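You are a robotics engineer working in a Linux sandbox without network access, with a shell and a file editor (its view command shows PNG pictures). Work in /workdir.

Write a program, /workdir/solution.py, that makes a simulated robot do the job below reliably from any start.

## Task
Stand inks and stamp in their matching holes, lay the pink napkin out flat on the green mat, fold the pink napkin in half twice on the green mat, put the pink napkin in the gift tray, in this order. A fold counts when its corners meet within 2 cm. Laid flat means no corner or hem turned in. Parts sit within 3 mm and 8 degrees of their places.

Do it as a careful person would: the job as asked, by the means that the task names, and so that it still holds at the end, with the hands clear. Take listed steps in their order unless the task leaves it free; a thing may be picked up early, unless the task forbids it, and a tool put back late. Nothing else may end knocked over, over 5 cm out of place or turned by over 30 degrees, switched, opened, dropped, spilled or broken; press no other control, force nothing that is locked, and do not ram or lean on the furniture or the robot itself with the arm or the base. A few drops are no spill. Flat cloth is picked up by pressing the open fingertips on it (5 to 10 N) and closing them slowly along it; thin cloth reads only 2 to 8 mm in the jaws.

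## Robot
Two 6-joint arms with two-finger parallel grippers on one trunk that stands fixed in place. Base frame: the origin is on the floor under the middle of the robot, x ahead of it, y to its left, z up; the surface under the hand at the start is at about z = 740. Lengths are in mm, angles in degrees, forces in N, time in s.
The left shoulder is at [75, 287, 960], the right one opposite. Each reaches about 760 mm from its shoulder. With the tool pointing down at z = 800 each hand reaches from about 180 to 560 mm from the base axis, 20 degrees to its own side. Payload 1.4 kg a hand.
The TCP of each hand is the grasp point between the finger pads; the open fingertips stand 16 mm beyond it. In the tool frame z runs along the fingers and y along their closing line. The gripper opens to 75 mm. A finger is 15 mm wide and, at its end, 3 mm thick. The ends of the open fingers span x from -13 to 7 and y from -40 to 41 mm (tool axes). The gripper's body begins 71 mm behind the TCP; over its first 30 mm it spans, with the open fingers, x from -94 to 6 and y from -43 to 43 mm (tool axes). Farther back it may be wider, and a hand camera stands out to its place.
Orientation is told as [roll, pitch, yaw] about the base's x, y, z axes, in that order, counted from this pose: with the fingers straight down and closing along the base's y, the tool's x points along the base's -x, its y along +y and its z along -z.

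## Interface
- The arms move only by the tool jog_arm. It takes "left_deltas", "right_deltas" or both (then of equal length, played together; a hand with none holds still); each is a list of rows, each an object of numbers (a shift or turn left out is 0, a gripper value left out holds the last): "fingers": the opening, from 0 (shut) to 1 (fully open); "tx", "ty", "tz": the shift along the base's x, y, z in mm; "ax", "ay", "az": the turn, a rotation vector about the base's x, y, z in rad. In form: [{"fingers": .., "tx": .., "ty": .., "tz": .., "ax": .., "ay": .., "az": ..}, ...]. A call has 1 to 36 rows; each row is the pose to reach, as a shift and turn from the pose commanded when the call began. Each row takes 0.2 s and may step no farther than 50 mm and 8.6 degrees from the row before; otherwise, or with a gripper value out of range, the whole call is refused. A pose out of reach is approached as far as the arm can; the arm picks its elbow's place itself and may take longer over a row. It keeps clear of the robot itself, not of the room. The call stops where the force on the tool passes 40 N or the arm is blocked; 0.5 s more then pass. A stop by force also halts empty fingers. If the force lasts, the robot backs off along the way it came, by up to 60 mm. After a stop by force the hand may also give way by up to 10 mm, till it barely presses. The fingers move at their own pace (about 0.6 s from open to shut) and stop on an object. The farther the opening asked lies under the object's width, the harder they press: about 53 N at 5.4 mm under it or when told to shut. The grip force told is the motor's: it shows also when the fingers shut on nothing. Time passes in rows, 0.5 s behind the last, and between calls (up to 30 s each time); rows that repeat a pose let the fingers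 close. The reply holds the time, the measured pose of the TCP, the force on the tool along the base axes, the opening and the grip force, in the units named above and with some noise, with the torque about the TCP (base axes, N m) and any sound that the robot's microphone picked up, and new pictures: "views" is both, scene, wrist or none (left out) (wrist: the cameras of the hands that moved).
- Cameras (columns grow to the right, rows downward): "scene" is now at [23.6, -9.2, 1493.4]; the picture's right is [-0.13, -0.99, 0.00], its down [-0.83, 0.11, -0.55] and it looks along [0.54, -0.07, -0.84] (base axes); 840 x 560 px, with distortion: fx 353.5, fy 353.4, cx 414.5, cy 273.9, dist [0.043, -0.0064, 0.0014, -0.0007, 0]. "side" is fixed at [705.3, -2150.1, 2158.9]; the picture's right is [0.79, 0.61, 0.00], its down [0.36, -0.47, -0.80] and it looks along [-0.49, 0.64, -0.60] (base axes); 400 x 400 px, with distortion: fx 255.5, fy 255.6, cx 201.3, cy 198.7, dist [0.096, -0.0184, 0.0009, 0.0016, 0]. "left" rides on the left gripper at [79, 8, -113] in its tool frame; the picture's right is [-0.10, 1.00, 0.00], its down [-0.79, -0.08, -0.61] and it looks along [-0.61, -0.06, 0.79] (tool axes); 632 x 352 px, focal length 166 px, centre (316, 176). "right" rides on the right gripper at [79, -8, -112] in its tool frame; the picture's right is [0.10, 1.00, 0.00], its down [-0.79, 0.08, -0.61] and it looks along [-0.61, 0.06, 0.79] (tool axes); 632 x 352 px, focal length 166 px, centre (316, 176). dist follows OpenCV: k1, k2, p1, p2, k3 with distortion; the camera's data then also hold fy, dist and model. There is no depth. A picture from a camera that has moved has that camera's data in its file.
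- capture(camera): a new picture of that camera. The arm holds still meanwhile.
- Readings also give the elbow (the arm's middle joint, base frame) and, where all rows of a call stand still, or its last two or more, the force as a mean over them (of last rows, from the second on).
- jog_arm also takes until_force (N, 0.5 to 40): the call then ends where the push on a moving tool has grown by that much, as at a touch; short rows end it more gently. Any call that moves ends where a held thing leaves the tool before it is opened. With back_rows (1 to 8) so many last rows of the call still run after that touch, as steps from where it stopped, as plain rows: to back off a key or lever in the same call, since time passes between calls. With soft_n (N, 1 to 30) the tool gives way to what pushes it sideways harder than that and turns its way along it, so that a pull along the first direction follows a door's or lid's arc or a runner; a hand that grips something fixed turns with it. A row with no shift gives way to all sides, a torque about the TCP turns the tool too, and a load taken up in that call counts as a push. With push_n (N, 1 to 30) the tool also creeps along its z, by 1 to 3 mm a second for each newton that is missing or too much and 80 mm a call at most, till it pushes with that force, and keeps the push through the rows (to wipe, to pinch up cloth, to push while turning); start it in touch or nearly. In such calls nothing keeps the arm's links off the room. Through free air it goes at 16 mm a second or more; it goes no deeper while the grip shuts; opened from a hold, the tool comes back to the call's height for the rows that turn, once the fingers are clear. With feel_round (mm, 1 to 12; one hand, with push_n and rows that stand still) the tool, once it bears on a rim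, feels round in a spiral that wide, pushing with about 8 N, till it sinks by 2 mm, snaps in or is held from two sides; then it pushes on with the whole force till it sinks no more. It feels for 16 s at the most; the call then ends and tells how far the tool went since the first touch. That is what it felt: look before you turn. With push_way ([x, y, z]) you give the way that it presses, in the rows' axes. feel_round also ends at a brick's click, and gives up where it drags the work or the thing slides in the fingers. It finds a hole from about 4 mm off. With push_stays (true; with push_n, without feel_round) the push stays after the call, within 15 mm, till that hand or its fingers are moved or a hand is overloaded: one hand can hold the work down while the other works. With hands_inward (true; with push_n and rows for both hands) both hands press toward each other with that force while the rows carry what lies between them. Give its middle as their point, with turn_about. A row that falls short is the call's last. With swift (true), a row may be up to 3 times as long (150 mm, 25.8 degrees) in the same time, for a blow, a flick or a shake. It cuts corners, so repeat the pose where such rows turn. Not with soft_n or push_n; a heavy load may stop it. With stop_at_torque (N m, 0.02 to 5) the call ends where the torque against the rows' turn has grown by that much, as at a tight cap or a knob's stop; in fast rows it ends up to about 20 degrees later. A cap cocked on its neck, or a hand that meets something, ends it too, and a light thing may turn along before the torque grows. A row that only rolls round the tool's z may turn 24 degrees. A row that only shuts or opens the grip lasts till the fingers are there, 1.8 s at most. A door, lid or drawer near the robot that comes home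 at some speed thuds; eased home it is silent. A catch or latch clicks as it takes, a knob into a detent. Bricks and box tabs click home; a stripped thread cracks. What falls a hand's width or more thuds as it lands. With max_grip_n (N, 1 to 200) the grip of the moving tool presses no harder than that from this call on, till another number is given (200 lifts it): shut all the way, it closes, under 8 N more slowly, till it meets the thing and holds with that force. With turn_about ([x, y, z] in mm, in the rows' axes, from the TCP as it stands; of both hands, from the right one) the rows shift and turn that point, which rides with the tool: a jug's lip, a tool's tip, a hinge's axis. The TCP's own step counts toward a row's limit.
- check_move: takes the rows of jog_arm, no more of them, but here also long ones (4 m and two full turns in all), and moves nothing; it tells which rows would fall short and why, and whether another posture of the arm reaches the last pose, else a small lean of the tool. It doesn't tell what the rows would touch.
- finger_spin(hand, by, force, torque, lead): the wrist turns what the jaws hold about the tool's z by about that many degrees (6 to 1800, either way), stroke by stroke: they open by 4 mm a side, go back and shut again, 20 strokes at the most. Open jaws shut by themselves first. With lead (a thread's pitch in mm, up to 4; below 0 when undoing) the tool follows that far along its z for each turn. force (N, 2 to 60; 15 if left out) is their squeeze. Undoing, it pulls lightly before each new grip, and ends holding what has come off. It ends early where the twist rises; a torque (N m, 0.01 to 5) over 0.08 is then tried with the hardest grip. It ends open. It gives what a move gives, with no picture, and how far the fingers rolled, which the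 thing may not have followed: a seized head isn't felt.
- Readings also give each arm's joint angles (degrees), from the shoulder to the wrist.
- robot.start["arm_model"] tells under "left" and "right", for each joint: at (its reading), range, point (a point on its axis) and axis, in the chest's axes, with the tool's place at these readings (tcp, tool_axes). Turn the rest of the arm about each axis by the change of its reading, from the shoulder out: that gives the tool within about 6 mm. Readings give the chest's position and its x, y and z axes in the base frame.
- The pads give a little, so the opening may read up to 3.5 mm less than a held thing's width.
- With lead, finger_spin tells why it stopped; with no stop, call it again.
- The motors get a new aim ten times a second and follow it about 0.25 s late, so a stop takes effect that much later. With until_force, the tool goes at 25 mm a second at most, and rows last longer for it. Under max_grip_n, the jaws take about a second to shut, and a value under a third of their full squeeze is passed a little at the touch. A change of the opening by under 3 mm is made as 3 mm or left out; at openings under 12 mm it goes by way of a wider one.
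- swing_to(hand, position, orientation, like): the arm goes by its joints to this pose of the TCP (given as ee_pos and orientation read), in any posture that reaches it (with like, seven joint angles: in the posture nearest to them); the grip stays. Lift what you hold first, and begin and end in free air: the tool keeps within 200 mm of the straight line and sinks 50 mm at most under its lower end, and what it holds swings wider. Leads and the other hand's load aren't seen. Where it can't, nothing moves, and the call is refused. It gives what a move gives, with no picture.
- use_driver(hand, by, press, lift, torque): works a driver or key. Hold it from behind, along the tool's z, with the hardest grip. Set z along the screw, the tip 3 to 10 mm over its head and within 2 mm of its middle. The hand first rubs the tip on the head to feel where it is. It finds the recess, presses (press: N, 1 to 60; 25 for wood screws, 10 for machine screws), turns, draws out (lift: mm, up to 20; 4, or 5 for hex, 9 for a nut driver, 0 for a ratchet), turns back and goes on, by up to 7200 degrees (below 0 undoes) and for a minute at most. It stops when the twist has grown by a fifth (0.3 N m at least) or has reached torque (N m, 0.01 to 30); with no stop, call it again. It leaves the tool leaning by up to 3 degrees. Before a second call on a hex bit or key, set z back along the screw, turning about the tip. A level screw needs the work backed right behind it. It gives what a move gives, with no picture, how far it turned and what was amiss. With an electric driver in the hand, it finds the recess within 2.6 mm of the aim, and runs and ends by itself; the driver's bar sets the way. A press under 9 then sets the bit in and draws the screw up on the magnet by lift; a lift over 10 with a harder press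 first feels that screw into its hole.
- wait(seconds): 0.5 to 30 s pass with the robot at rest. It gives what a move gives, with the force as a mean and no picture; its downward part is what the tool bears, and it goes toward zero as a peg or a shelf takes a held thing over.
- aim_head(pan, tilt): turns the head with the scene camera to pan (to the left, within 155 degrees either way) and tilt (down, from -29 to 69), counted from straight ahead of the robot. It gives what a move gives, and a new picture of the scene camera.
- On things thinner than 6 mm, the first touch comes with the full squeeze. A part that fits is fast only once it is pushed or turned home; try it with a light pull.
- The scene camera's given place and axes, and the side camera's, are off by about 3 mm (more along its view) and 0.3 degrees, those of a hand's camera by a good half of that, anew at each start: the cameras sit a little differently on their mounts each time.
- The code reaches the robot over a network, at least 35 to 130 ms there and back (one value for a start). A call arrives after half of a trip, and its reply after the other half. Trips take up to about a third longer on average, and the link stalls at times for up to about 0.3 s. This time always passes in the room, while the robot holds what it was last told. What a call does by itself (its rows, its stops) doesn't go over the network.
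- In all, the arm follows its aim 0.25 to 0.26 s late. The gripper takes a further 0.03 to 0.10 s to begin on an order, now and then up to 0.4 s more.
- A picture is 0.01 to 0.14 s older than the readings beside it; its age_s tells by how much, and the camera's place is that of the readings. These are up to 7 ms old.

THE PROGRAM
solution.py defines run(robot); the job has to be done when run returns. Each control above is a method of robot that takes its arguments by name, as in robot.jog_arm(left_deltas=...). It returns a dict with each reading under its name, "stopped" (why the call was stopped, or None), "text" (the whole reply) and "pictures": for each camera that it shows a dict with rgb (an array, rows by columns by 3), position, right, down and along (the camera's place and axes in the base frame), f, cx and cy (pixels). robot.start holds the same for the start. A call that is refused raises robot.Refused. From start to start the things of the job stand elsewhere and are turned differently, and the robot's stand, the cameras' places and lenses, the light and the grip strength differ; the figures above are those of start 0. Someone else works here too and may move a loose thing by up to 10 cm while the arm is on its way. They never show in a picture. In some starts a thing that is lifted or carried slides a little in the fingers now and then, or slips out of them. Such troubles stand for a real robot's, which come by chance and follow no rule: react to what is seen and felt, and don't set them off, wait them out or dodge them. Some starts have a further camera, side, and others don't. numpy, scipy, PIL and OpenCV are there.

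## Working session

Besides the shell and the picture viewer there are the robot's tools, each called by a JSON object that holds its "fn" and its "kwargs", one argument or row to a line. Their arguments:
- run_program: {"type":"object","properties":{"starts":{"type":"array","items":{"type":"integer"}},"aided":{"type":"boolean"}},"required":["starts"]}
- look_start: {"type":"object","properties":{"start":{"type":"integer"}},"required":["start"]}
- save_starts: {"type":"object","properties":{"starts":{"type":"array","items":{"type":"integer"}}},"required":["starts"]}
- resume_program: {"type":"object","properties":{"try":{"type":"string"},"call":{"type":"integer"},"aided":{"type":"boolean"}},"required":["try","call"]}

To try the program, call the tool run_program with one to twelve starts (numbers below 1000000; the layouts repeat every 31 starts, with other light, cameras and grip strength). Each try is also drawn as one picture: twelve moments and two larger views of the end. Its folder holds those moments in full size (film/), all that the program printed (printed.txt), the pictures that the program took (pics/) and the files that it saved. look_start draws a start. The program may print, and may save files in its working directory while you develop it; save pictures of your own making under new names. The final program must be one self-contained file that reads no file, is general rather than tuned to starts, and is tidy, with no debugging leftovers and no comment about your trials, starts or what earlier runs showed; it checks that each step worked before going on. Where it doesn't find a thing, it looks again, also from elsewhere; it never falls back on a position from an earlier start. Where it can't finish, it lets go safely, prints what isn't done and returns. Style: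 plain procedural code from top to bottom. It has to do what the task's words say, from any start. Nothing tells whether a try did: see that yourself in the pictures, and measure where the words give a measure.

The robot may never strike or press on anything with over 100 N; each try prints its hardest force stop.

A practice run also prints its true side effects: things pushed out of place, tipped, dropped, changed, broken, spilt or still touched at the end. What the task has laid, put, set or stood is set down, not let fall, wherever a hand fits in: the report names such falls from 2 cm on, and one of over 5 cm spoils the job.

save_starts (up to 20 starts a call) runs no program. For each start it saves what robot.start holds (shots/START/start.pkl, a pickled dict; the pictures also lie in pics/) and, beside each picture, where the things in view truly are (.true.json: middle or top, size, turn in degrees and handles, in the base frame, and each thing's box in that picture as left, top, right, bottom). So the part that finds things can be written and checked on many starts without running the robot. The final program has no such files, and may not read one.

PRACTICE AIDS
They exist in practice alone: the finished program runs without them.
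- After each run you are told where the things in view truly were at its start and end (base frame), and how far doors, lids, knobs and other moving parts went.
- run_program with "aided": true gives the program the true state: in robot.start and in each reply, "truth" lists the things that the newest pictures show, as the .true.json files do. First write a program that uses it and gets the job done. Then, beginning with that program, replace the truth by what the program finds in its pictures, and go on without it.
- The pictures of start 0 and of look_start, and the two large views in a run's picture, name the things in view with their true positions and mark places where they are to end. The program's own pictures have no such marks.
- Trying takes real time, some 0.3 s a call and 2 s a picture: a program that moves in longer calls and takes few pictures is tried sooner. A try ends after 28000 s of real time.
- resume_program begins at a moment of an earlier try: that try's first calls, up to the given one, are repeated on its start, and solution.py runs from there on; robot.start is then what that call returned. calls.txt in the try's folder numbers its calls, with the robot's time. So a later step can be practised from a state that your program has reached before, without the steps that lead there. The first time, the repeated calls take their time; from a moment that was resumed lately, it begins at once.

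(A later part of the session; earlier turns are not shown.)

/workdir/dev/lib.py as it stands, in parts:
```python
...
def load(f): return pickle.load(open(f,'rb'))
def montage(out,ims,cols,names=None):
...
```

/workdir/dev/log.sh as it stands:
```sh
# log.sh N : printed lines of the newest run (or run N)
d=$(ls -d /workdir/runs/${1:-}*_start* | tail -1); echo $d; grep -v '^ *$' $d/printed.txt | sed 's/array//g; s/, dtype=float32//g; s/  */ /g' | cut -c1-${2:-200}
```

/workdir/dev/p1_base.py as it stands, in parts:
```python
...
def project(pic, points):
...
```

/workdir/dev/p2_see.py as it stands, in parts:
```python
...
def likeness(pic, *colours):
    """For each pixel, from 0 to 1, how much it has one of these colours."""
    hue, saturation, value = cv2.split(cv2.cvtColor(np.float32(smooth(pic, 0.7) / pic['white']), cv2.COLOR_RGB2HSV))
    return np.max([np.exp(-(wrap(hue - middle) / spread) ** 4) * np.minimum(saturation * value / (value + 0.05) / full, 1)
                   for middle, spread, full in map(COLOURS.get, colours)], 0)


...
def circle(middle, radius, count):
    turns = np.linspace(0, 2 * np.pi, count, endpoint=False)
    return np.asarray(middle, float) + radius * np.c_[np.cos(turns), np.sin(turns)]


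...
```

```bash
cd /workdir; for d in runs/082_start*; do echo "== $d"; grep -E "^\[[0-9]+ [0-9]+s r[0-9]+\] (fold |before|centred|pinch 44|pinch 70|pinch 54|pinch 74|pinched|hanging|laid|JUDGE|nip)" $d/printed.txt | sed 's/array//g; s/, dtype=float32//g; s/  */ /g; s/, /,/g' | awk '/fold /{n++} n<=2' | cut -c1-190; done | head -190
```

```text
== runs/082_start0
[460 746s r1170] pinch 44 12 [('l',[555,160,-18,9])] [[[-4,-4]],[[-1,-1]]] [2.1]
[543 911s r1529] fold 16 [511.3 -19.8 0.9] [427.7 26.6 -40. ] {'left': [137.0,-80.0,1.0],'right': [-137.0,90.0,1.0]}
[543 911s r1529] before [[-158,152,155,-158],[157,151,-156,-154]] [ 4 12 2 9] [23.7,23.5]
[549 925s r1542] centred left 138.5 162.7
[550 925s r1543] centred right 158.5 158.1
[563 952s r1602] pinch 44 7 [('l',[509,117,-79,1]),('r',[513,-156,91,1])] [[[4,0],[2,2]],[[1,-2],[1,3]],[[3,0],[1,2]]] [2.1,2.1]
[563 952s r1602] pinched [[-138,135,138,-137],[156,153,-159,-152]] [ 2 13 1 7] [2.1,2.1]
[566 959s r1624] hanging [[207,224,234,200],[147,149,-161,-152]] [ 1 10 18 20] [2.1,2.1]
[568 963s r1641] laid [[135,130,144,144],[161,155,-157,-150]] [ 2 16 4 1] [2.1,2.1]
[572 971s r1656] JUDGE fold1 [ 16 7 312 311 318 305] rect [161 320] area 223 sides [320 154 315 159] [[135,130,145,144],[161,155,-157,-150]] [ 2 16 5 1]
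[578 992s r1673] fold 28 [475.9 -15. 51.7] [420. -28.4 -20. ] {'left': [59.0,-90.0,40.0],'right': [-59.0,84.0,4.0]}
[578 992s r1673] before [[160,154,-158,-152],[-76,-71,-76,-76]] [ 2 16 5 1] [75.0,74.8]
[586 1008s r1685] centred left 160.4 160.9
[587 1009s r1686] centred right 160.2 163.2
[598 1036s r1782] pinch 70 10 [('l',[430,21,-38,40]),('r',[523,-50,136,4])] [[[-9,0],[4,3]],[[4,-2],[1,-1]]] [2.9,3.6]
[598 1036s r1782] pinched [[121,109,-122,-119],[-81,-77,-78,-77]] [ 1 15 8 1] [2.9,3.6]
[601 1043s r1820] hanging [[229,241,195,213],[-62,-63,-67,-65]] [ 8 28 10 11] [2.9,3.6]
[611 1057s r1867] JUDGE fold2 [18 6 18 5 10 15] rect [159 162] area 154 sides [147 160 159 155] [[184,174,175,179],[-74,-76,-78,-73]] [ 5 20 2 5]
[642 1114s r1945] nip 19 [482.6 28.9 -65.5] 1.9 [11.1 2.2] 21 [[-4.0,-8.0,-2.0,-2.0],[1.0,-1.0,-0.0,-0.0]]
[650 1131s r2000] JUDGE tray [19 6 21 4 9 18] rect [158 165] area 156 sides [149 165 159 156] [[94,81,93,93],[-25,-30,-33,-29]] [11 25 7 11]
[669 1159s r2040] JUDGE home [20 7 22 4 9 17] rect [161 167] area 159 sides [165 160 157 157] [[59,45,53,55],[-12,-8,-18,-13]] [12 26 7 12]
[793 1392s r2735] pinch 44 12 [('l',[426,79,17,3])] [[[0,1]]] [1.9]
== runs/082_start1
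[428 639s r944] fold 10 [442.9 1.3 2.4] [403.9 56.8 -40. ] {'left': [136.0,-80.0,1.0],'right': [-136.0,90.0,1.0]}
[428 639s r944] before [[-153,-159,154,157],[-151,150,157,-157]] [3 1 1 1] [24.1,24.1]
[436 656s r959] centred left 145.5 158.5
[437 657s r960] centred right 158.3 158.3
[451 682s r1029] pinch 44 7 [('l',[431,136,-78,1]),('r',[449,-135,92,1])] [[[2,0],[-4,7]],[[1,1],[0,-3]],[[1,0],[2,-1]]] [1.8,2.1]
[451 682s r1029] pinched [[-137,-133,113,138],[-150,156,168,-147]] [3 1 1 1] [1.8,2.1]
[454 688s r1053] hanging [[204,202,217,239],[-145,155,166,-144]] [19 19 36 19] [1.8,2.1]
[456 692s r1068] laid [[143,111,115,149],[-140,169,170,-144]] [1 4 4 1] [1.8,2.1]
[463 703s r1086] JUDGE fold1 [310 315 3 7 310 315] rect [156 321] area 220 sides [314 153 319 155] [[143,111,115,149],[-140,169,170,-144]] [1 4 4 1]
[495 770s r1207] fold 10 [447.4 22.1 -0.3] [403.9 56.8 -40. ] {'left': [137.0,-80.0,1.0],'right': [-137.0,90.0,1.0]}
[495 770s r1207] before [[-147,-153,155,151],[-162,152,154,-157]] [2 1 1 1] [38.1,38.5]
[503 787s r1220] centred left 141.8 154.2
[504 788s r1220] centred right 153.4 153.7
[512 804s r1258] pinch 44 7 [('l',[448,159,-80,1]),('r',[447,-115,90,1])] [[[2,-1],[3,0]]] [2.1,8.4]
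[512 804s r1258] pinched [[-126,-133,138,136],[-163,150,152,-160]] [2 1 1 1] [2.1,8.4]
[515 811s r1276] hanging [[197,233,231,228],[-155,145,154,-155]] [31 23 25 20] [2.1,8.4]
[517 814s r1289] laid [[137,136,135,151],[-163,149,156,-157]] [1 3 4 4] [2.1,8.0]
[524 826s r1305] JUDGE fold1 [313 314 7 15 320 306] rect [160 324] area 222 sides [325 154 316 153] [[136,136,135,150],[-164,149,156,-157]] [1 3 4 4]
== runs/082_start10
[393 607s r842] pinch 44 12 [('r',[444,-57,-12,3])] [[[-2,-1]]] [2.4]
[431 674s r1013] pinch 44 12 [('r',[306,-123,-2,3])] [[[0,-2]],[[0,0]]] [2.4]
[480 776s r1234] pinch 44 12 [('r',[628,-142,1,30])] [[[-7,-2]],[[3,2]]] [2.0]
[540 877s r1459] pinch 44 12 [('l',[372,80,0,3]),('r',[372,-127,0,3])] [[[-1,4],[4,1]],[[2,-1],[1,-1]]] [2.0,1.7]
[642 1078s r1841] pinch 44 12 [('l',[345,87,-1,3])] [[[2,0]]] [2.2]
[681 1154s r2003] pinch 44 12 [('l',[473,106,-6,3])] [[[0,1]]] [1.7]
[719 1222s r2141] fold 12 [467.6 -25.1 -0.8] [398.8 40.1 -40. ] {'left': [136.0,-80.0,1.0],'right': [-136.0,90.0,1.0]}
[719 1222s r2141] before [[154,-154,-158,152],[153,150,-158,-151]] [1 9 1 8] [23.5,24.5]
[727 1239s r2155] centred left 120.0 162.1
[728 1240s r2156] centred right 160.6 161.0
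[745 1266s r2219] pinch 44 7 [('l',[469,111,-81,1]),('r',[466,-161,89,1])] [[[-2,-3],[1,0]],[[1,0],[0,3]],[[4,1],[1,3]],[[4,0],[1,0]]] [1.5,1.9]
[745 1266s r2219] pinched [[135,-135,-139,135],[157,149,-155,-152]] [1 9 1 8] [1.5,1.9]
[748 1273s r2248] hanging [[212,202,204,243],[141,137,-163,-154]] [ 2 2 21 28] [1.5,1.7]
[750 1277s r2266] laid [[133,121,148,145],[154,144,-155,-153]] [1 1 3 9] [1.5,1.7]
[757 1288s r2286] JUDGE fold1 [ 15 7 300 306 309 297] rect [161 319] area 222 sides [315 154 319 157] [[132,121,148,145],[154,144,-155,-153]] [1 1 3 9]
[763 1309s r2308] fold 17 [447.3 -4.1 52.7] [380. -29.9 -10. ] {'left': [58.0,-90.0,36.0],'right': [-58.0,84.0,8.0]}
[763 1309s r2308] before [[153,144,-156,-153],[-74,-62,-75,-72]] [1 1 3 9] [75.0,75.0]
[771 1325s r2322] centred left 156.9 168.2
[772 1326s r2323] centred right 167.7 152.2
[790 1365s r2466] pinch 70 10 [('l',[398,27,-37,36]),('r',[488,-45,137,8])] [[[-5,-3],[2,2]],[[1,0],[1,2]],[[-1,0],[1,0]]] [2.4,8.7]
[790 1365s r2466] pinched [[115,106,-122,-120],[-74,-60,-79,-75]] [1 0 3 9] [2.4,8.7]
[793 1372s r2498] hanging [[214,163,154,192],[-69,13,-17,-77]] [17 2 1 31] [2.4,8.8]
[795 1376s r2518] laid [[125,145,138,105],[-58,9,-11,-64]] [1 1 4 7] [2.4,8.8]
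[808 1395s r2544] JUDGE fold2 [70 61 22 21 48 83] rect [179 199] area 169 sides [184 178 170 160] [[126,145,138,105],[-58,9,-11,-64]] [1 1 4 7]
[897 1559s r3003] pinch 44 12 [('l',[503,119,-26,3])] [[[-3,-4]],[[0,-1]]] [2.6]
[939 1648s r3220] pinch 44 12 [('r',[331,-132,-71,3])] [[[2,-7]],[[0,0]]] [2.4]
== runs/082_start11
[396 596s r892] pinch 44 12 [('r',[428,74,-32,3])] [[[-1,-6]],[[1,1]]] [2.1]
[458 711s r1158] pinch 44 12 [('l',[318,-79,43,3])] [[[4,6]],[[0,-2]],[[0,1]]] [2.1]
[479 755s r1246] fold 9 [431. 46.8 3.2] [393.7 61.7 -40. ] {'left': [137.0,-80.0,1.0],'right': [-137.0,90.0,1.0]}
[479 755s r1246] before [[148,155,-160,-158],[159,-153,-157,145]] [14 1 1 1] [24.4,23.9]
[487 772s r1258] centred left 155.9 161.6
[488 772s r1259] centred right 165.7 150.7
[505 801s r1318] pinch 44 7 [('l',[421,182,-77,1]),('r',[431,-90,93,1])] [[[2,3],[-1,3]],[[-6,-7],[2,0]],[[0,1],[0,2]],[[1,1],[3,-1]]] [2.1,2.1]
[505 801s r1318] pinched [[128,132,-149,-138],[156,-155,-154,150]] [13 1 1 1] [2.1,2.1]
[508 808s r1338] hanging [[231,203,202,208],[153,-143,-160,144]] [16 29 15 10] [2.1,2.1]
[510 812s r1356] laid [[135,132,146,136],[159,-140,-161,153]] [13 2 1 2] [2.1,2.1]
[514 819s r1370] JUDGE fold1 [298 313 24 11 319 293] rect [161 323] area 223 sides [321 156 314 158] [[135,132,145,136],[159,-140,-160,153]] [12 2 1 2]
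[520 840s r1388] fold 19 [441.4 19.2 51.3] [380. -33.3 -10. ] {'left': [59.0,-90.0,40.0],'right': [-59.0,90.0,12.0]}
[520 840s r1388] before [[159,-140,-160,154],[-74,-65,-78,-76]] [12 2 1 2] [75.0,75.0]
[528 855s r1404] centred left 157.9 164.8
[529 856s r1405] centred right 162.5 157.1
[540 880s r1494] pinch 70 10 [('l',[394,53,-39,40]),('r',[485,-20,141,12])] [[[-3,1],[3,4]],[[-1,1],[1,0]]] [2.1,3.0]
[540 880s r1494] pinched [[108,-119,-145,125],[-91,-60,-71,-81]] [12 2 1 2] [2.1,3.0]
[543 887s r1526] hanging [[228,202,181,216],[-88,-44,-42,-78]] [24 29 1 16] [2.1,3.0]
[545 891s r1548] laid [[125,118,157,135],[-86,-48,-34,-75]] [11 3 1 4] [2.1,3.0]
[553 908s r1572] JUDGE fold2 [37 46 41 14 59 31] rect [175 186] area 164 sides [178 188 149 154] [[126,118,157,135],[-84,-48,-34,-75]] [11 3 1 4]
[627 1066s r1971] pinch 44 12 [('r',[583,-68,69,24])] [[[-8,6]],[[1,-2]],[[0,2]]] [2.3]
[678 1174s r2226] pinch 44 12 [('r',[558,-71,-3,15])] [[[-5,-3]],[[1,2]]] [2.1]
== runs/082_start13
[399 635s r933] fold 11 [496.4 10.1 -0.7] [399. 56.5 -40. ] {'left': [136.0,-80.0,1.0],'right': [-136.0,90.0,1.0]}
[399 635s r933] before [[-160,-147,151,154],[-155,153,157,-152]] [1 1 1 1] [24.0,24.0]
[407 651s r946] centred left 152.7 155.1
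[408 652s r947] centred right 159.9 158.6
[421 674s r998] pinch 44 7 [('l',[497,146,-81,1]),('r',[494,-126,89,1])] [[[2,0],[-2,4]],[[-1,-3],[3,0]],[[0,-1],[3,-1]]] [1.6,1.6]
[421 674s r998] pinched [[-141,-124,132,134],[-152,156,157,-152]] [1 1 1 1] [1.6,1.6]
[424 681s r1020] hanging [[216,214,221,241],[-157,147,152,-147]] [15 20 21 21] [1.6,1.6]
[426 684s r1038] laid [[144,128,133,146],[-158,149,154,-153]] [ 1 9 11 2] [1.6,1.6]
[435 697s r1063] JUDGE fold1 [307 307 8 6 313 301] rect [159 322] area 223 sides [316 155 317 160] [[144,127,133,146],[-159,149,154,-153]] [ 1 9 11 2]
[441 718s r1083] fold 22 [445.2 12.5 51.7] [380. -23.5 -20. ] {'left': [59.0,-90.0,40.0],'right': [-59.0,84.0,12.0]}
[441 718s r1083] before [[-157,151,156,-151],[-75,-68,-74,-78]] [ 1 9 11 2] [74.8,74.8]
[449 734s r1098] centred left 155.0 154.1
[450 734s r1099] centred right 156.8 154.8
[468 771s r1208] pinch 70 10 [('l',[399,49,-38,40]),('r',[491,-25,136,12])] [[[-6,2],[1,2]],[[-1,2],[1,2]],[[-1,1],[0,1]]] [2.4,3.2]
[468 771s r1208] pinched [[-127,117,119,-120],[-75,-68,-73,-75]] [1 9 9 3] [2.4,3.2]
[471 779s r1243] hanging [[206,235,236,182],[-89,-77,-74,-76]] [17 24 22 25] [2.4,3.2]
[473 783s r1267] laid [[127,124,125,123],[-76,-62,-64,-75]] [ 2 11 13 1] [2.4,3.2]
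[480 795s r1287] JUDGE fold2 [16 16 3 3 16 16] rect [160 162] area 156 sides [159 162 150 156] [[127,124,126,123],[-79,-66,-67,-79]] [ 2 11 13 1]
[513 862s r1375] nip 19 [375.9 46.8 -61.8] 1.6 [ 6.2 -0.3] 19 [[-10.0,-11.0,-13.0,-9.0],[-2.0,-1.0,-1.0,-2.0]]
[519 870s r1390] JUDGE tray [18 19 2 3 19 17] rect [159 163] area 156 sides [159 163 151 153] [[387,372,372,385],[55,61,61,53]] [ 2 11 13 1]
[529 882s r1418] nip 23 [372.1 56. -62.6] 2.4 [12.2 1.4] 22 [[-6.0,-8.0,-10.0,-5.0],[-1.0,-0.0,1.0,-2.0]]
[537 899s r1479] JUDGE tray [22 23 3 1 23 22] rect [158 168] area 158 sides [157 168 154 157] [[94,77,77,93],[-17,-5,-2,-18]] [ 7 16 14 6]
[557 935s r1538] JUDGE home [21 24 2 2 23 22] rect [162 170] area 159 sides [159 150 157 172] [[-185,-165,-163,-184],[76,74,72,77]] [ 5 13 13 3]
== runs/082_start15
[482 806s r1347] fold 10 [460.7 47.1 0.8] [412.6 50.8 -45. ] {'left': [134.0,-80.0,1.0],'right': [-134.0,90.0,1.0]}
[482 806s r1347] before [[152,152,-160,-154],[-160,151,157,-156]] [4 2 1 1] [23.7,23.7]
[490 822s r1359] centred left 114.3 159.2
[491 823s r1360] centred right 153.6 153.6
[502 843s r1414] pinch 44 7 [('l',[459,182,-79,1]),('r',[462,-87,91,1])] [[[4,0],[-2,5]],[[1,-2],[2,2]]] [2.3,1.8]
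[502 843s r1414] pinched [[134,125,-137,-140],[-157,157,158,-153]] [5 5 1 1] [2.3,1.8]
[505 851s r1444] hanging [[223,250,215,214],[-153,153,158,-151]] [19 33 19 17] [2.2,1.8]
[507 854s r1460] laid [[144,119,113,145],[-153,163,168,-146]] [ 7 10 5 1] [2.2,2.0]
[515 870s r1485] JUDGE fold1 [314 316 10 8 321 309] rect [158 321] area 219 sides [319 146 314 162] [[142,120,113,144],[-152,162,168,-146]] [ 7 10 5 1]
[521 890s r1507] fold 17 [455.4 14.1 49.6] [380. -29.2 -10. ] {'left': [57.0,-90.0,40.0],'right': [-57.0,90.0,4.0]}
[521 890s r1507] before [[-163,152,159,-157],[-73,-76,-70,-75]] [ 7 10 5 1] [74.9,74.8]
[529 906s r1520] centred left 157.9 168.5
[530 907s r1522] centred right 169.6 159.6
[541 932s r1608] pinch 70 10 [('l',[408,47,-40,40]),('r',[496,-27,140,4])] [[[-3,-2],[0,2]],[[-3,-1],[-1,2]]] [2.3,2.7]
[541 932s r1608] pinched [[-135,122,131,-132],[-66,-74,-69,-67]] [ 8 11 5 1] [2.3,2.7]
[544 939s r1644] hanging [[215,250,242,222],[-77,-78,-67,-73]] [27 33 15 27] [2.3,2.7]
[546 943s r1674] laid [[128,135,147,135],[-66,-71,-61,-60]] [ 1 10 6 1] [2.3,2.7]
[557 960s r1699] JUDGE fold2 [11 13 15 8 19 12] rect [162 170] area 161 sides [161 162 166 155] [[128,135,147,134],[-66,-71,-61,-61]] [1 9 6 1]
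[588 1018s r1775] nip 19 [361.4 46.6 -47. ] 0.0 [12.8 -0.1] 20 [[-4.0,-3.0,-2.0,-3.0],[-1.0,-2.0,-1.0,-0.0]]
[594 1026s r1794] JUDGE tray [12 13 16 8 20 14] rect [161 171] area 160 sides [159 161 168 156] [[366,374,369,363],[108,113,128,116]] [ 1 10 6 1]
[604 1039s r1821] nip 23 [359.1 49.1 -47.1] 0.0 [14.4 0.1] 19 [[-3.0,-4.0,-4.0,-3.0],[-0.0,-1.0,-1.0,-2.0]]
[610 1047s r1837] JUDGE tray [12 13 16 8 19 14] rect [161 171] area 160 sides [162 161 167 155] [[364,370,366,361],[105,109,124,113]] [ 1 11 6 1]
[618 1057s r1860] nip 27 [358.7 52.1 -47.9] 1.6 [17.3 1.2] 19 [[-6.0,-6.0,-6.0,-4.0],[-2.0,-2.0,-2.0,-2.0]]
[626 1075s r1926] JUDGE tray [12 16 13 7 21 12] rect [163 171] area 162 sides [170 154 165 163] [[93,99,104,94],[-16,-13,-1,-9]] [ 6 17 16 6]
[642 1103s r1981] JUDGE home [13 17 12 7 22 12] rect [159 170] area 160 sides [161 155 167 159] [[-10,-12,-19,-16],[257,264,274,260]] [ 5 16 15 5]
[753 1326s r2735] pinch 44 10 [('l',[331,-17,-53,3])] [[[3,0]]] [2.0]
== runs/082_start16
[414 666s r1084] pinch 44 10 [('r',[403,148,57,21])] [[[-6,2]],[[7,0]],[[-6,0]],[[2,1]]] [2.2]
[545 946s r1738] fold 32 [550.8 20.4 0.1] [435.9 14.4 -40. ] {'left': [136.0,-80.0,7.0],'right': [-136.0,90.0,13.0]}
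[545 946s r1738] before [[153,139,-159,-155],[159,-136,-158,154]] [8 1 3 1] [23.6,24.0]
[553 961s r1751] centred left 159.8 157.8
[554 962s r1752] centred right 161.1 149.1
[565 980s r1797] pinch 44 7 [('l',[552,156,-80,7]),('r',[545,-116,90,13])] [[[0,-3],[1,0]],[[2,0],[0,2]]] [1.6,1.8]
[565 980s r1797] pinched [[137,125,-134,-133],[163,-140,-158,154]] [7 1 2 1] [1.6,1.8]
[568 987s r1822] hanging [[217,210,210,213],[166,-135,-163,146]] [20 16 24 10] [1.6,1.6]
[570 991s r1840] laid [[135,141,134,136],[166,-136,-164,149]] [ 5 -1 0 3] [1.6,1.6]
[577 1002s r1857] JUDGE fold1 [299 313 30 16 328 283] rect [170 327] area 225 sides [328 145 318 173] [[133,141,135,134],[164,-136,-165,148]] [ 7 -1 0 3]
[583 1022s r1876] fold 25 [486.1 -34.3 53.1] [400. -35.6 0. ] {'left': [60.0,-90.0,36.0],'right': [-60.0,84.0,4.0]}
[583 1022s r1876] before [[165,-135,-163,149],[-72,-64,-56,-73]] [ 7 -1 0 3] [75.0,74.8]
[591 1038s r1889] centred left 163.6 164.2
[592 1039s r1891] centred right 160.5 169.1
[603 1066s r1984] pinch 70 10 [('l',[438,1,-37,36]),('r',[537,-67,137,4])] [[[-4,-2],[0,5]],[[-4,0],[0,0]]] [3.0,2.8]
[603 1066s r1984] pinched [[126,-105,-136,114],[-69,-67,-48,-70]] [8 1 3 3] [3.0,2.8]
[606 1072s r2019] hanging [[227,213,200,224],[-63,-68,-57,-67]] [20 39 5 33] [2.8,2.8]
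[608 1076s r2040] laid [[128,101,140,116],[-66,-62,-50,-63]] [16 8 1 6] [2.8,2.8]
[615 1088s r2059] JUDGE fold2 [28 28 42 16 24 15] rect [168 168] area 159 sides [172 169 148 157] [[127,100,140,115],[-62,-61,-50,-63]] [18 9 1 7]
[673 1208s r2447] pinch 44 10 [('l',[443,-81,-40,12])] [[[-4,0]]] [2.0]
[796 1429s r2971] pinch 44 12 [('r',[417,-90,0,3])] [[[0,-1]]] [1.8]
== runs/082_start17
[450 750s r1166] pinch 44 10 [('r',[412,-69,37,3])] [[[3,-1]]] [2.6]
[570 1004s r1907] fold 10 [361.7 15.2 -3.3] [322.7 62.8 -40. ] {'left': [136.0,-80.0,1.0],'right': [-136.0,90.0,1.0]}
[570 1004s r1907] before [[-156,-156,157,145],[-159,156,155,-153]] [ 3 1 1 11] [24.3,24.3]
[578 1022s r1922] centred left 159.0 161.0
[579 1023s r1923] centred right 157.5 152.3
[586 1039s r1959] pinch 44 7 [('l',[369,151,-83,1]),('r',[351,-121,87,1])] [[[2,1],[3,1]]] [2.0,1.8]
[586 1039s r1959] pinched [[-135,-134,136,125],[-154,156,157,-154]] [ 4 1 1 11] [2.0,1.8]
[589 1046s r1978] hanging [[228,204,215,241],[-157,148,149,-155]] [20 7 7 28] [2.0,1.8]
[591 1050s r1994] laid [[140,136,137,137],[-158,157,158,-155]] [ 1 1 2 12] [2.0,2.0]
[598 1062s r2014] JUDGE fold1 [314 312 1 11 313 313] rect [159 318] area 221 sides [316 153 315 159] [[140,136,136,136],[-157,157,156,-156]] [ 1 1 2 12]
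[604 1086s r2034] fold 14 [370. 21.7 50.5] [380. -32.2 -10. ] {'left': [58.0,-90.0,32.0],'right': [-58.0,90.0,8.0]}
[604 1086s r2034] before [[-157,157,157,-156],[-76,-75,-75,-72]] [ 1 1 2 12] [75.0,75.0]
[612 1102s r2047] centred left 158.4 161.0
[613 1103s r2048] centred right 159.8 157.4
[623 1124s r2129] pinch 70 10 [('l',[324,58,-40,32]),('r',[414,-16,140,8])] [[[-1,-1],[0,0]]] [2.3,2.9]
[623 1124s r2129] pinched [[-137,124,120,-130],[-72,-75,-78,-68]] [ 1 1 1 13] [2.3,2.9]
[626 1131s r2170] hanging [[199,225,225,192],[-69,-70,-77,-59]] [ 4 13 19 5] [2.3,2.9]
[628 1135s r2196] laid [[140,135,132,125],[-64,-64,-69,-47]] [1 3 4 1] [2.3,2.9]
[640 1155s r2227] JUDGE fold2 [ 5 23 6 22 10 19] rect [155 162] area 155 sides [148 161 154 157] [[140,135,132,125],[-64,-64,-69,-47]] [1 3 4 1]
[786 1467s r3173] pinch 44 12 [('r',[345,43,-31,3])] [[[3,-2]]] [2.0]
== runs/082_start3
[438 712s r1138] fold 10 [487.7 -23.6 0.4] [412.4 54.9 -45. ] {'left': [137.0,-80.0,1.0],'right': [-137.0,90.0,1.0]}
[438 712s r1138] before [[155,158,-159,-153],[155,-160,-153,157]] [1 5 1 1] [24.3,23.8]
[446 728s r1150] centred left 151.4 160.3
```

```bash
cd /workdir; cat dev/t37.py; ls runs/082_start{0,13,15,17,3}/p*close* runs/082_start{0,13,15,17,3}/p*fold2*
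```

```text
exec(open('/workdir/dev/lib.py').read())
ims=[];names=[]
for f in sys.argv[2:]:
    pic,T,H,W,mat=load(f);off=np.r_[mat[:2]-T['green mat_top']['top'][:2],0]
    C=np.array(T['pink napkin']['own_corners'])+off;px=project(pic,C)
    tip=H[pic['side']][0];k=np.linalg.norm(C-tip,axis=1).argmin();c=px[np.linalg.norm(C-C[k],axis=1)<90].mean(0)
    x0,y0=int(c[0])-45,int(c[1])-35
    im=cv2.resize(pic['rgb'][max(y0,0):y0+80,max(x0,0):x0+90],None,fx=4,fy=4,interpolation=cv2.INTER_CUBIC)
    for j,p in enumerate(px):
        q=tuple(int(v) for v in (p-[x0,y0]+.5)*4);cv2.circle(im,q,2,(255,255,0),-1);cv2.putText(im,str(j),(q[0]+4,q[1]-4),0,0.4,(255,255,0),1)
    ims.append(im);names.append(f.split('/')[-2][4:]+' '+f.split('/')[-1][:4]+str((C[:,2]-742).astype(int)))
montage(sys.argv[1],ims,5,names)
runs/082_start0/p574_right_close.pkl
runs/082_start0/p577_left_close.pkl
runs/082_start0/p611_head_fold2.pkl
runs/082_start0/p613_right_close.pkl
runs/082_start0/p615_right_close.pkl
runs/082_start0/p635_head_fold2.pkl
runs/082_start13/p437_right_close.pkl
runs/082_start13/p440_left_close.pkl
runs/082_start13/p480_head_fold2.pkl
runs/082_start13/p482_right_close.pkl
runs/082_start13/p484_right_close.pkl
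runs/082_start13/p506_head_fold2.pkl
runs/082_start15/p517_right_close.pkl
runs/082_start15/p520_left_close.pkl
runs/082_start15/p557_head_fold2.pkl
runs/082_start15/p559_right_close.pkl
runs/082_start15/p561_right_close.pkl
runs/082_start15/p581_head_fold2.pkl
runs/082_start15/p856_right_close.pkl
runs/082_start15/p859_left_close.pkl
runs/082_start17/p600_right_close.pkl
runs/082_start17/p603_left_close.pkl
runs/082_start17/p640_head_fold2.pkl
runs/082_start17/p642_right_close.pkl
runs/082_start17/p644_right_close.pkl
runs/082_start17/p646_head_fold2.pkl
runs/082_start3/p477_right_close.pkl
runs/082_start3/p480_left_close.pkl
runs/082_start3/p513_head_fold2.pkl
runs/082_start3/p515_right_close.pkl
runs/082_start3/p517_right_close.pkl
runs/082_start3/p519_head_fold2.pkl
runs/082_start3/p864_right_close.pkl
runs/082_start3/p867_left_close.pkl
runs/082_start3/p899_head_fold2.pkl
runs/082_start3/p901_right_close.pkl
runs/082_start3/p903_right_close.pkl
runs/082_start3/p905_head_fold2.pkl
```

```bash
cd /workdir; cat dev/lib.py; cat > dev/t40.py <<'E'
exec(open('/workdir/dev/lib.py').read())
ims=[];names=[]
for f in sys.argv[2:]:
    pic,T,H,W,mat=load(f);off=np.r_[mat[:2]-T['green mat_top']['top'][:2],0]
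    C=np.array(T['pink napkin']['own_corners'])+off;px=project(pic,C)
    c=px.mean(0);x0,y0=max(int(c[0])-70,0),max(int(c[1])-70,0)
    crop=pic['rgb'][y0:y0+110,x0:x0+140].astype(np.float32)
    g=cv2.GaussianBlur(crop.sum(2)/3,(0,0),0.6);m=likeness(pic,'pink')[y0:y0+110,x0:x0+140]>0.6
    lo,hi=np.percentile(g[m],[2,99.5]);e=np.clip((g-lo)/(hi-lo),0,1)*255
    im=np.dstack([e]*3).astype(np.uint8);im[~m]=crop[~m]
    im=cv2.resize(im,None,fx=4,fy=4,interpolation=cv2.INTER_CUBIC)
    for j,p in enumerate(px):
        q=tuple(int(v) for v in (p-[x0,y0]+.5)*4);cv2.circle(im,q,2,(255,0,0),-1);cv2.putText(im,str(j),(q[0]+4,q[1]-4),0,0.4,(255,0,0),1)
    ims.append(im);names.append(f.split('/')[-2][4:]+' '+f.split('/')[-1][:4]+str((C[:,2]-742).astype(int))+' %d-%d'%(lo,hi))
montage(sys.argv[1],ims,3,names)
E
python3 dev/t40.py /tmp/a.png runs/082_start0/p61[35]_right_close.pkl runs/082_start13/p48[24]_right_close.pkl runs/082_start15/p5{59,61}_right_close.pkl runs/082_start17/p64[24]_right_close.pkl runs/082_start3/p515_right_close.pkl
```

```text
import glob,pickle,json,sys,time
exec(''.join(open(f).read() for f in sorted(glob.glob('/workdir/dev/p[0-9]_*.py'))))
np.set_printoptions(precision=1,suppress=True,linewidth=200)
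def load(f): return pickle.load(open(f,'rb'))
def montage(out,ims,cols,names=None):
    H=max(i.shape[0] for i in ims);W=max(i.shape[1] for i in ims)
    M=np.zeros(((len(ims)+cols-1)//cols*H,cols*W,3),np.uint8)
    for k,i in enumerate(ims):
        i=np.ascontiguousarray(np.clip(i,0,255).astype(np.uint8))
        if i.ndim==2: i=np.dstack([i]*3)
        if names: cv2.putText(i,str(names[k]),(4,14),0,0.45,(255,255,0),1)
        M[k//cols*H:k//cols*H+i.shape[0],k%cols*W:k%cols*W+i.shape[1]]=i
    cv2.imwrite(out,M[:,:,::-1])
def ortho(pic,frame,u,v,z):
    U,V=np.meshgrid(u,v)
    uv=project(pic,from_frame(frame,np.stack([U,V],-1),z)).astype(np.float32)
    return cv2.remap(pic['rgb'],uv[...,0],uv[...,1],cv2.INTER_CUBIC)

def say(*a): print(*a)
def keep(S,pic,tag=''): return pic
def naplog(tag): pass
def topview(f,size=400,scale=1.6,centre=None):
    pic,T,H,W,mat=load(f);off=mat[:2]-T['green mat_top']['top'][:2]
    line=pic.get('line');c=(line.min(0)+line.max(0))/2 if centre is None and line is not None else (mat[:2] if centre is None else centre)
    u=(size/2-np.arange(size))*scale;U,V=np.meshgrid(u,u,indexing='ij')
    uv=project(pic,from_frame(np.r_[c,0],np.stack([U,V],-1),744)).astype(np.float32)
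    im=cv2.remap(pic['rgb'],uv[...,0],uv[...,1],cv2.INTER_CUBIC)
    px=lambda p:np.int32(np.round((size/2-(np.asarray(p)[...,:2]-c)/scale)[...,::-1]))
    if line is not None:
        for p in px(line[::4]): cv2.circle(im,tuple(map(int,p)),0,(0,0,255),-1)
    for k,p in enumerate(T['pink napkin']['own_corners']):
        q=tuple(map(int,px(np.array(p[:2])+off)));cv2.circle(im,q,3,(255,255,0),1);cv2.putText(im,str(k),(q[0]+4,q[1]-4),0,0.4,(255,255,0),1)
    return im,px,f.split('/')[-2][4:]+' '+f.split('/')[-1][:-4].replace('_head','')+' %.2f'%T['pink napkin']['lies_open']
```

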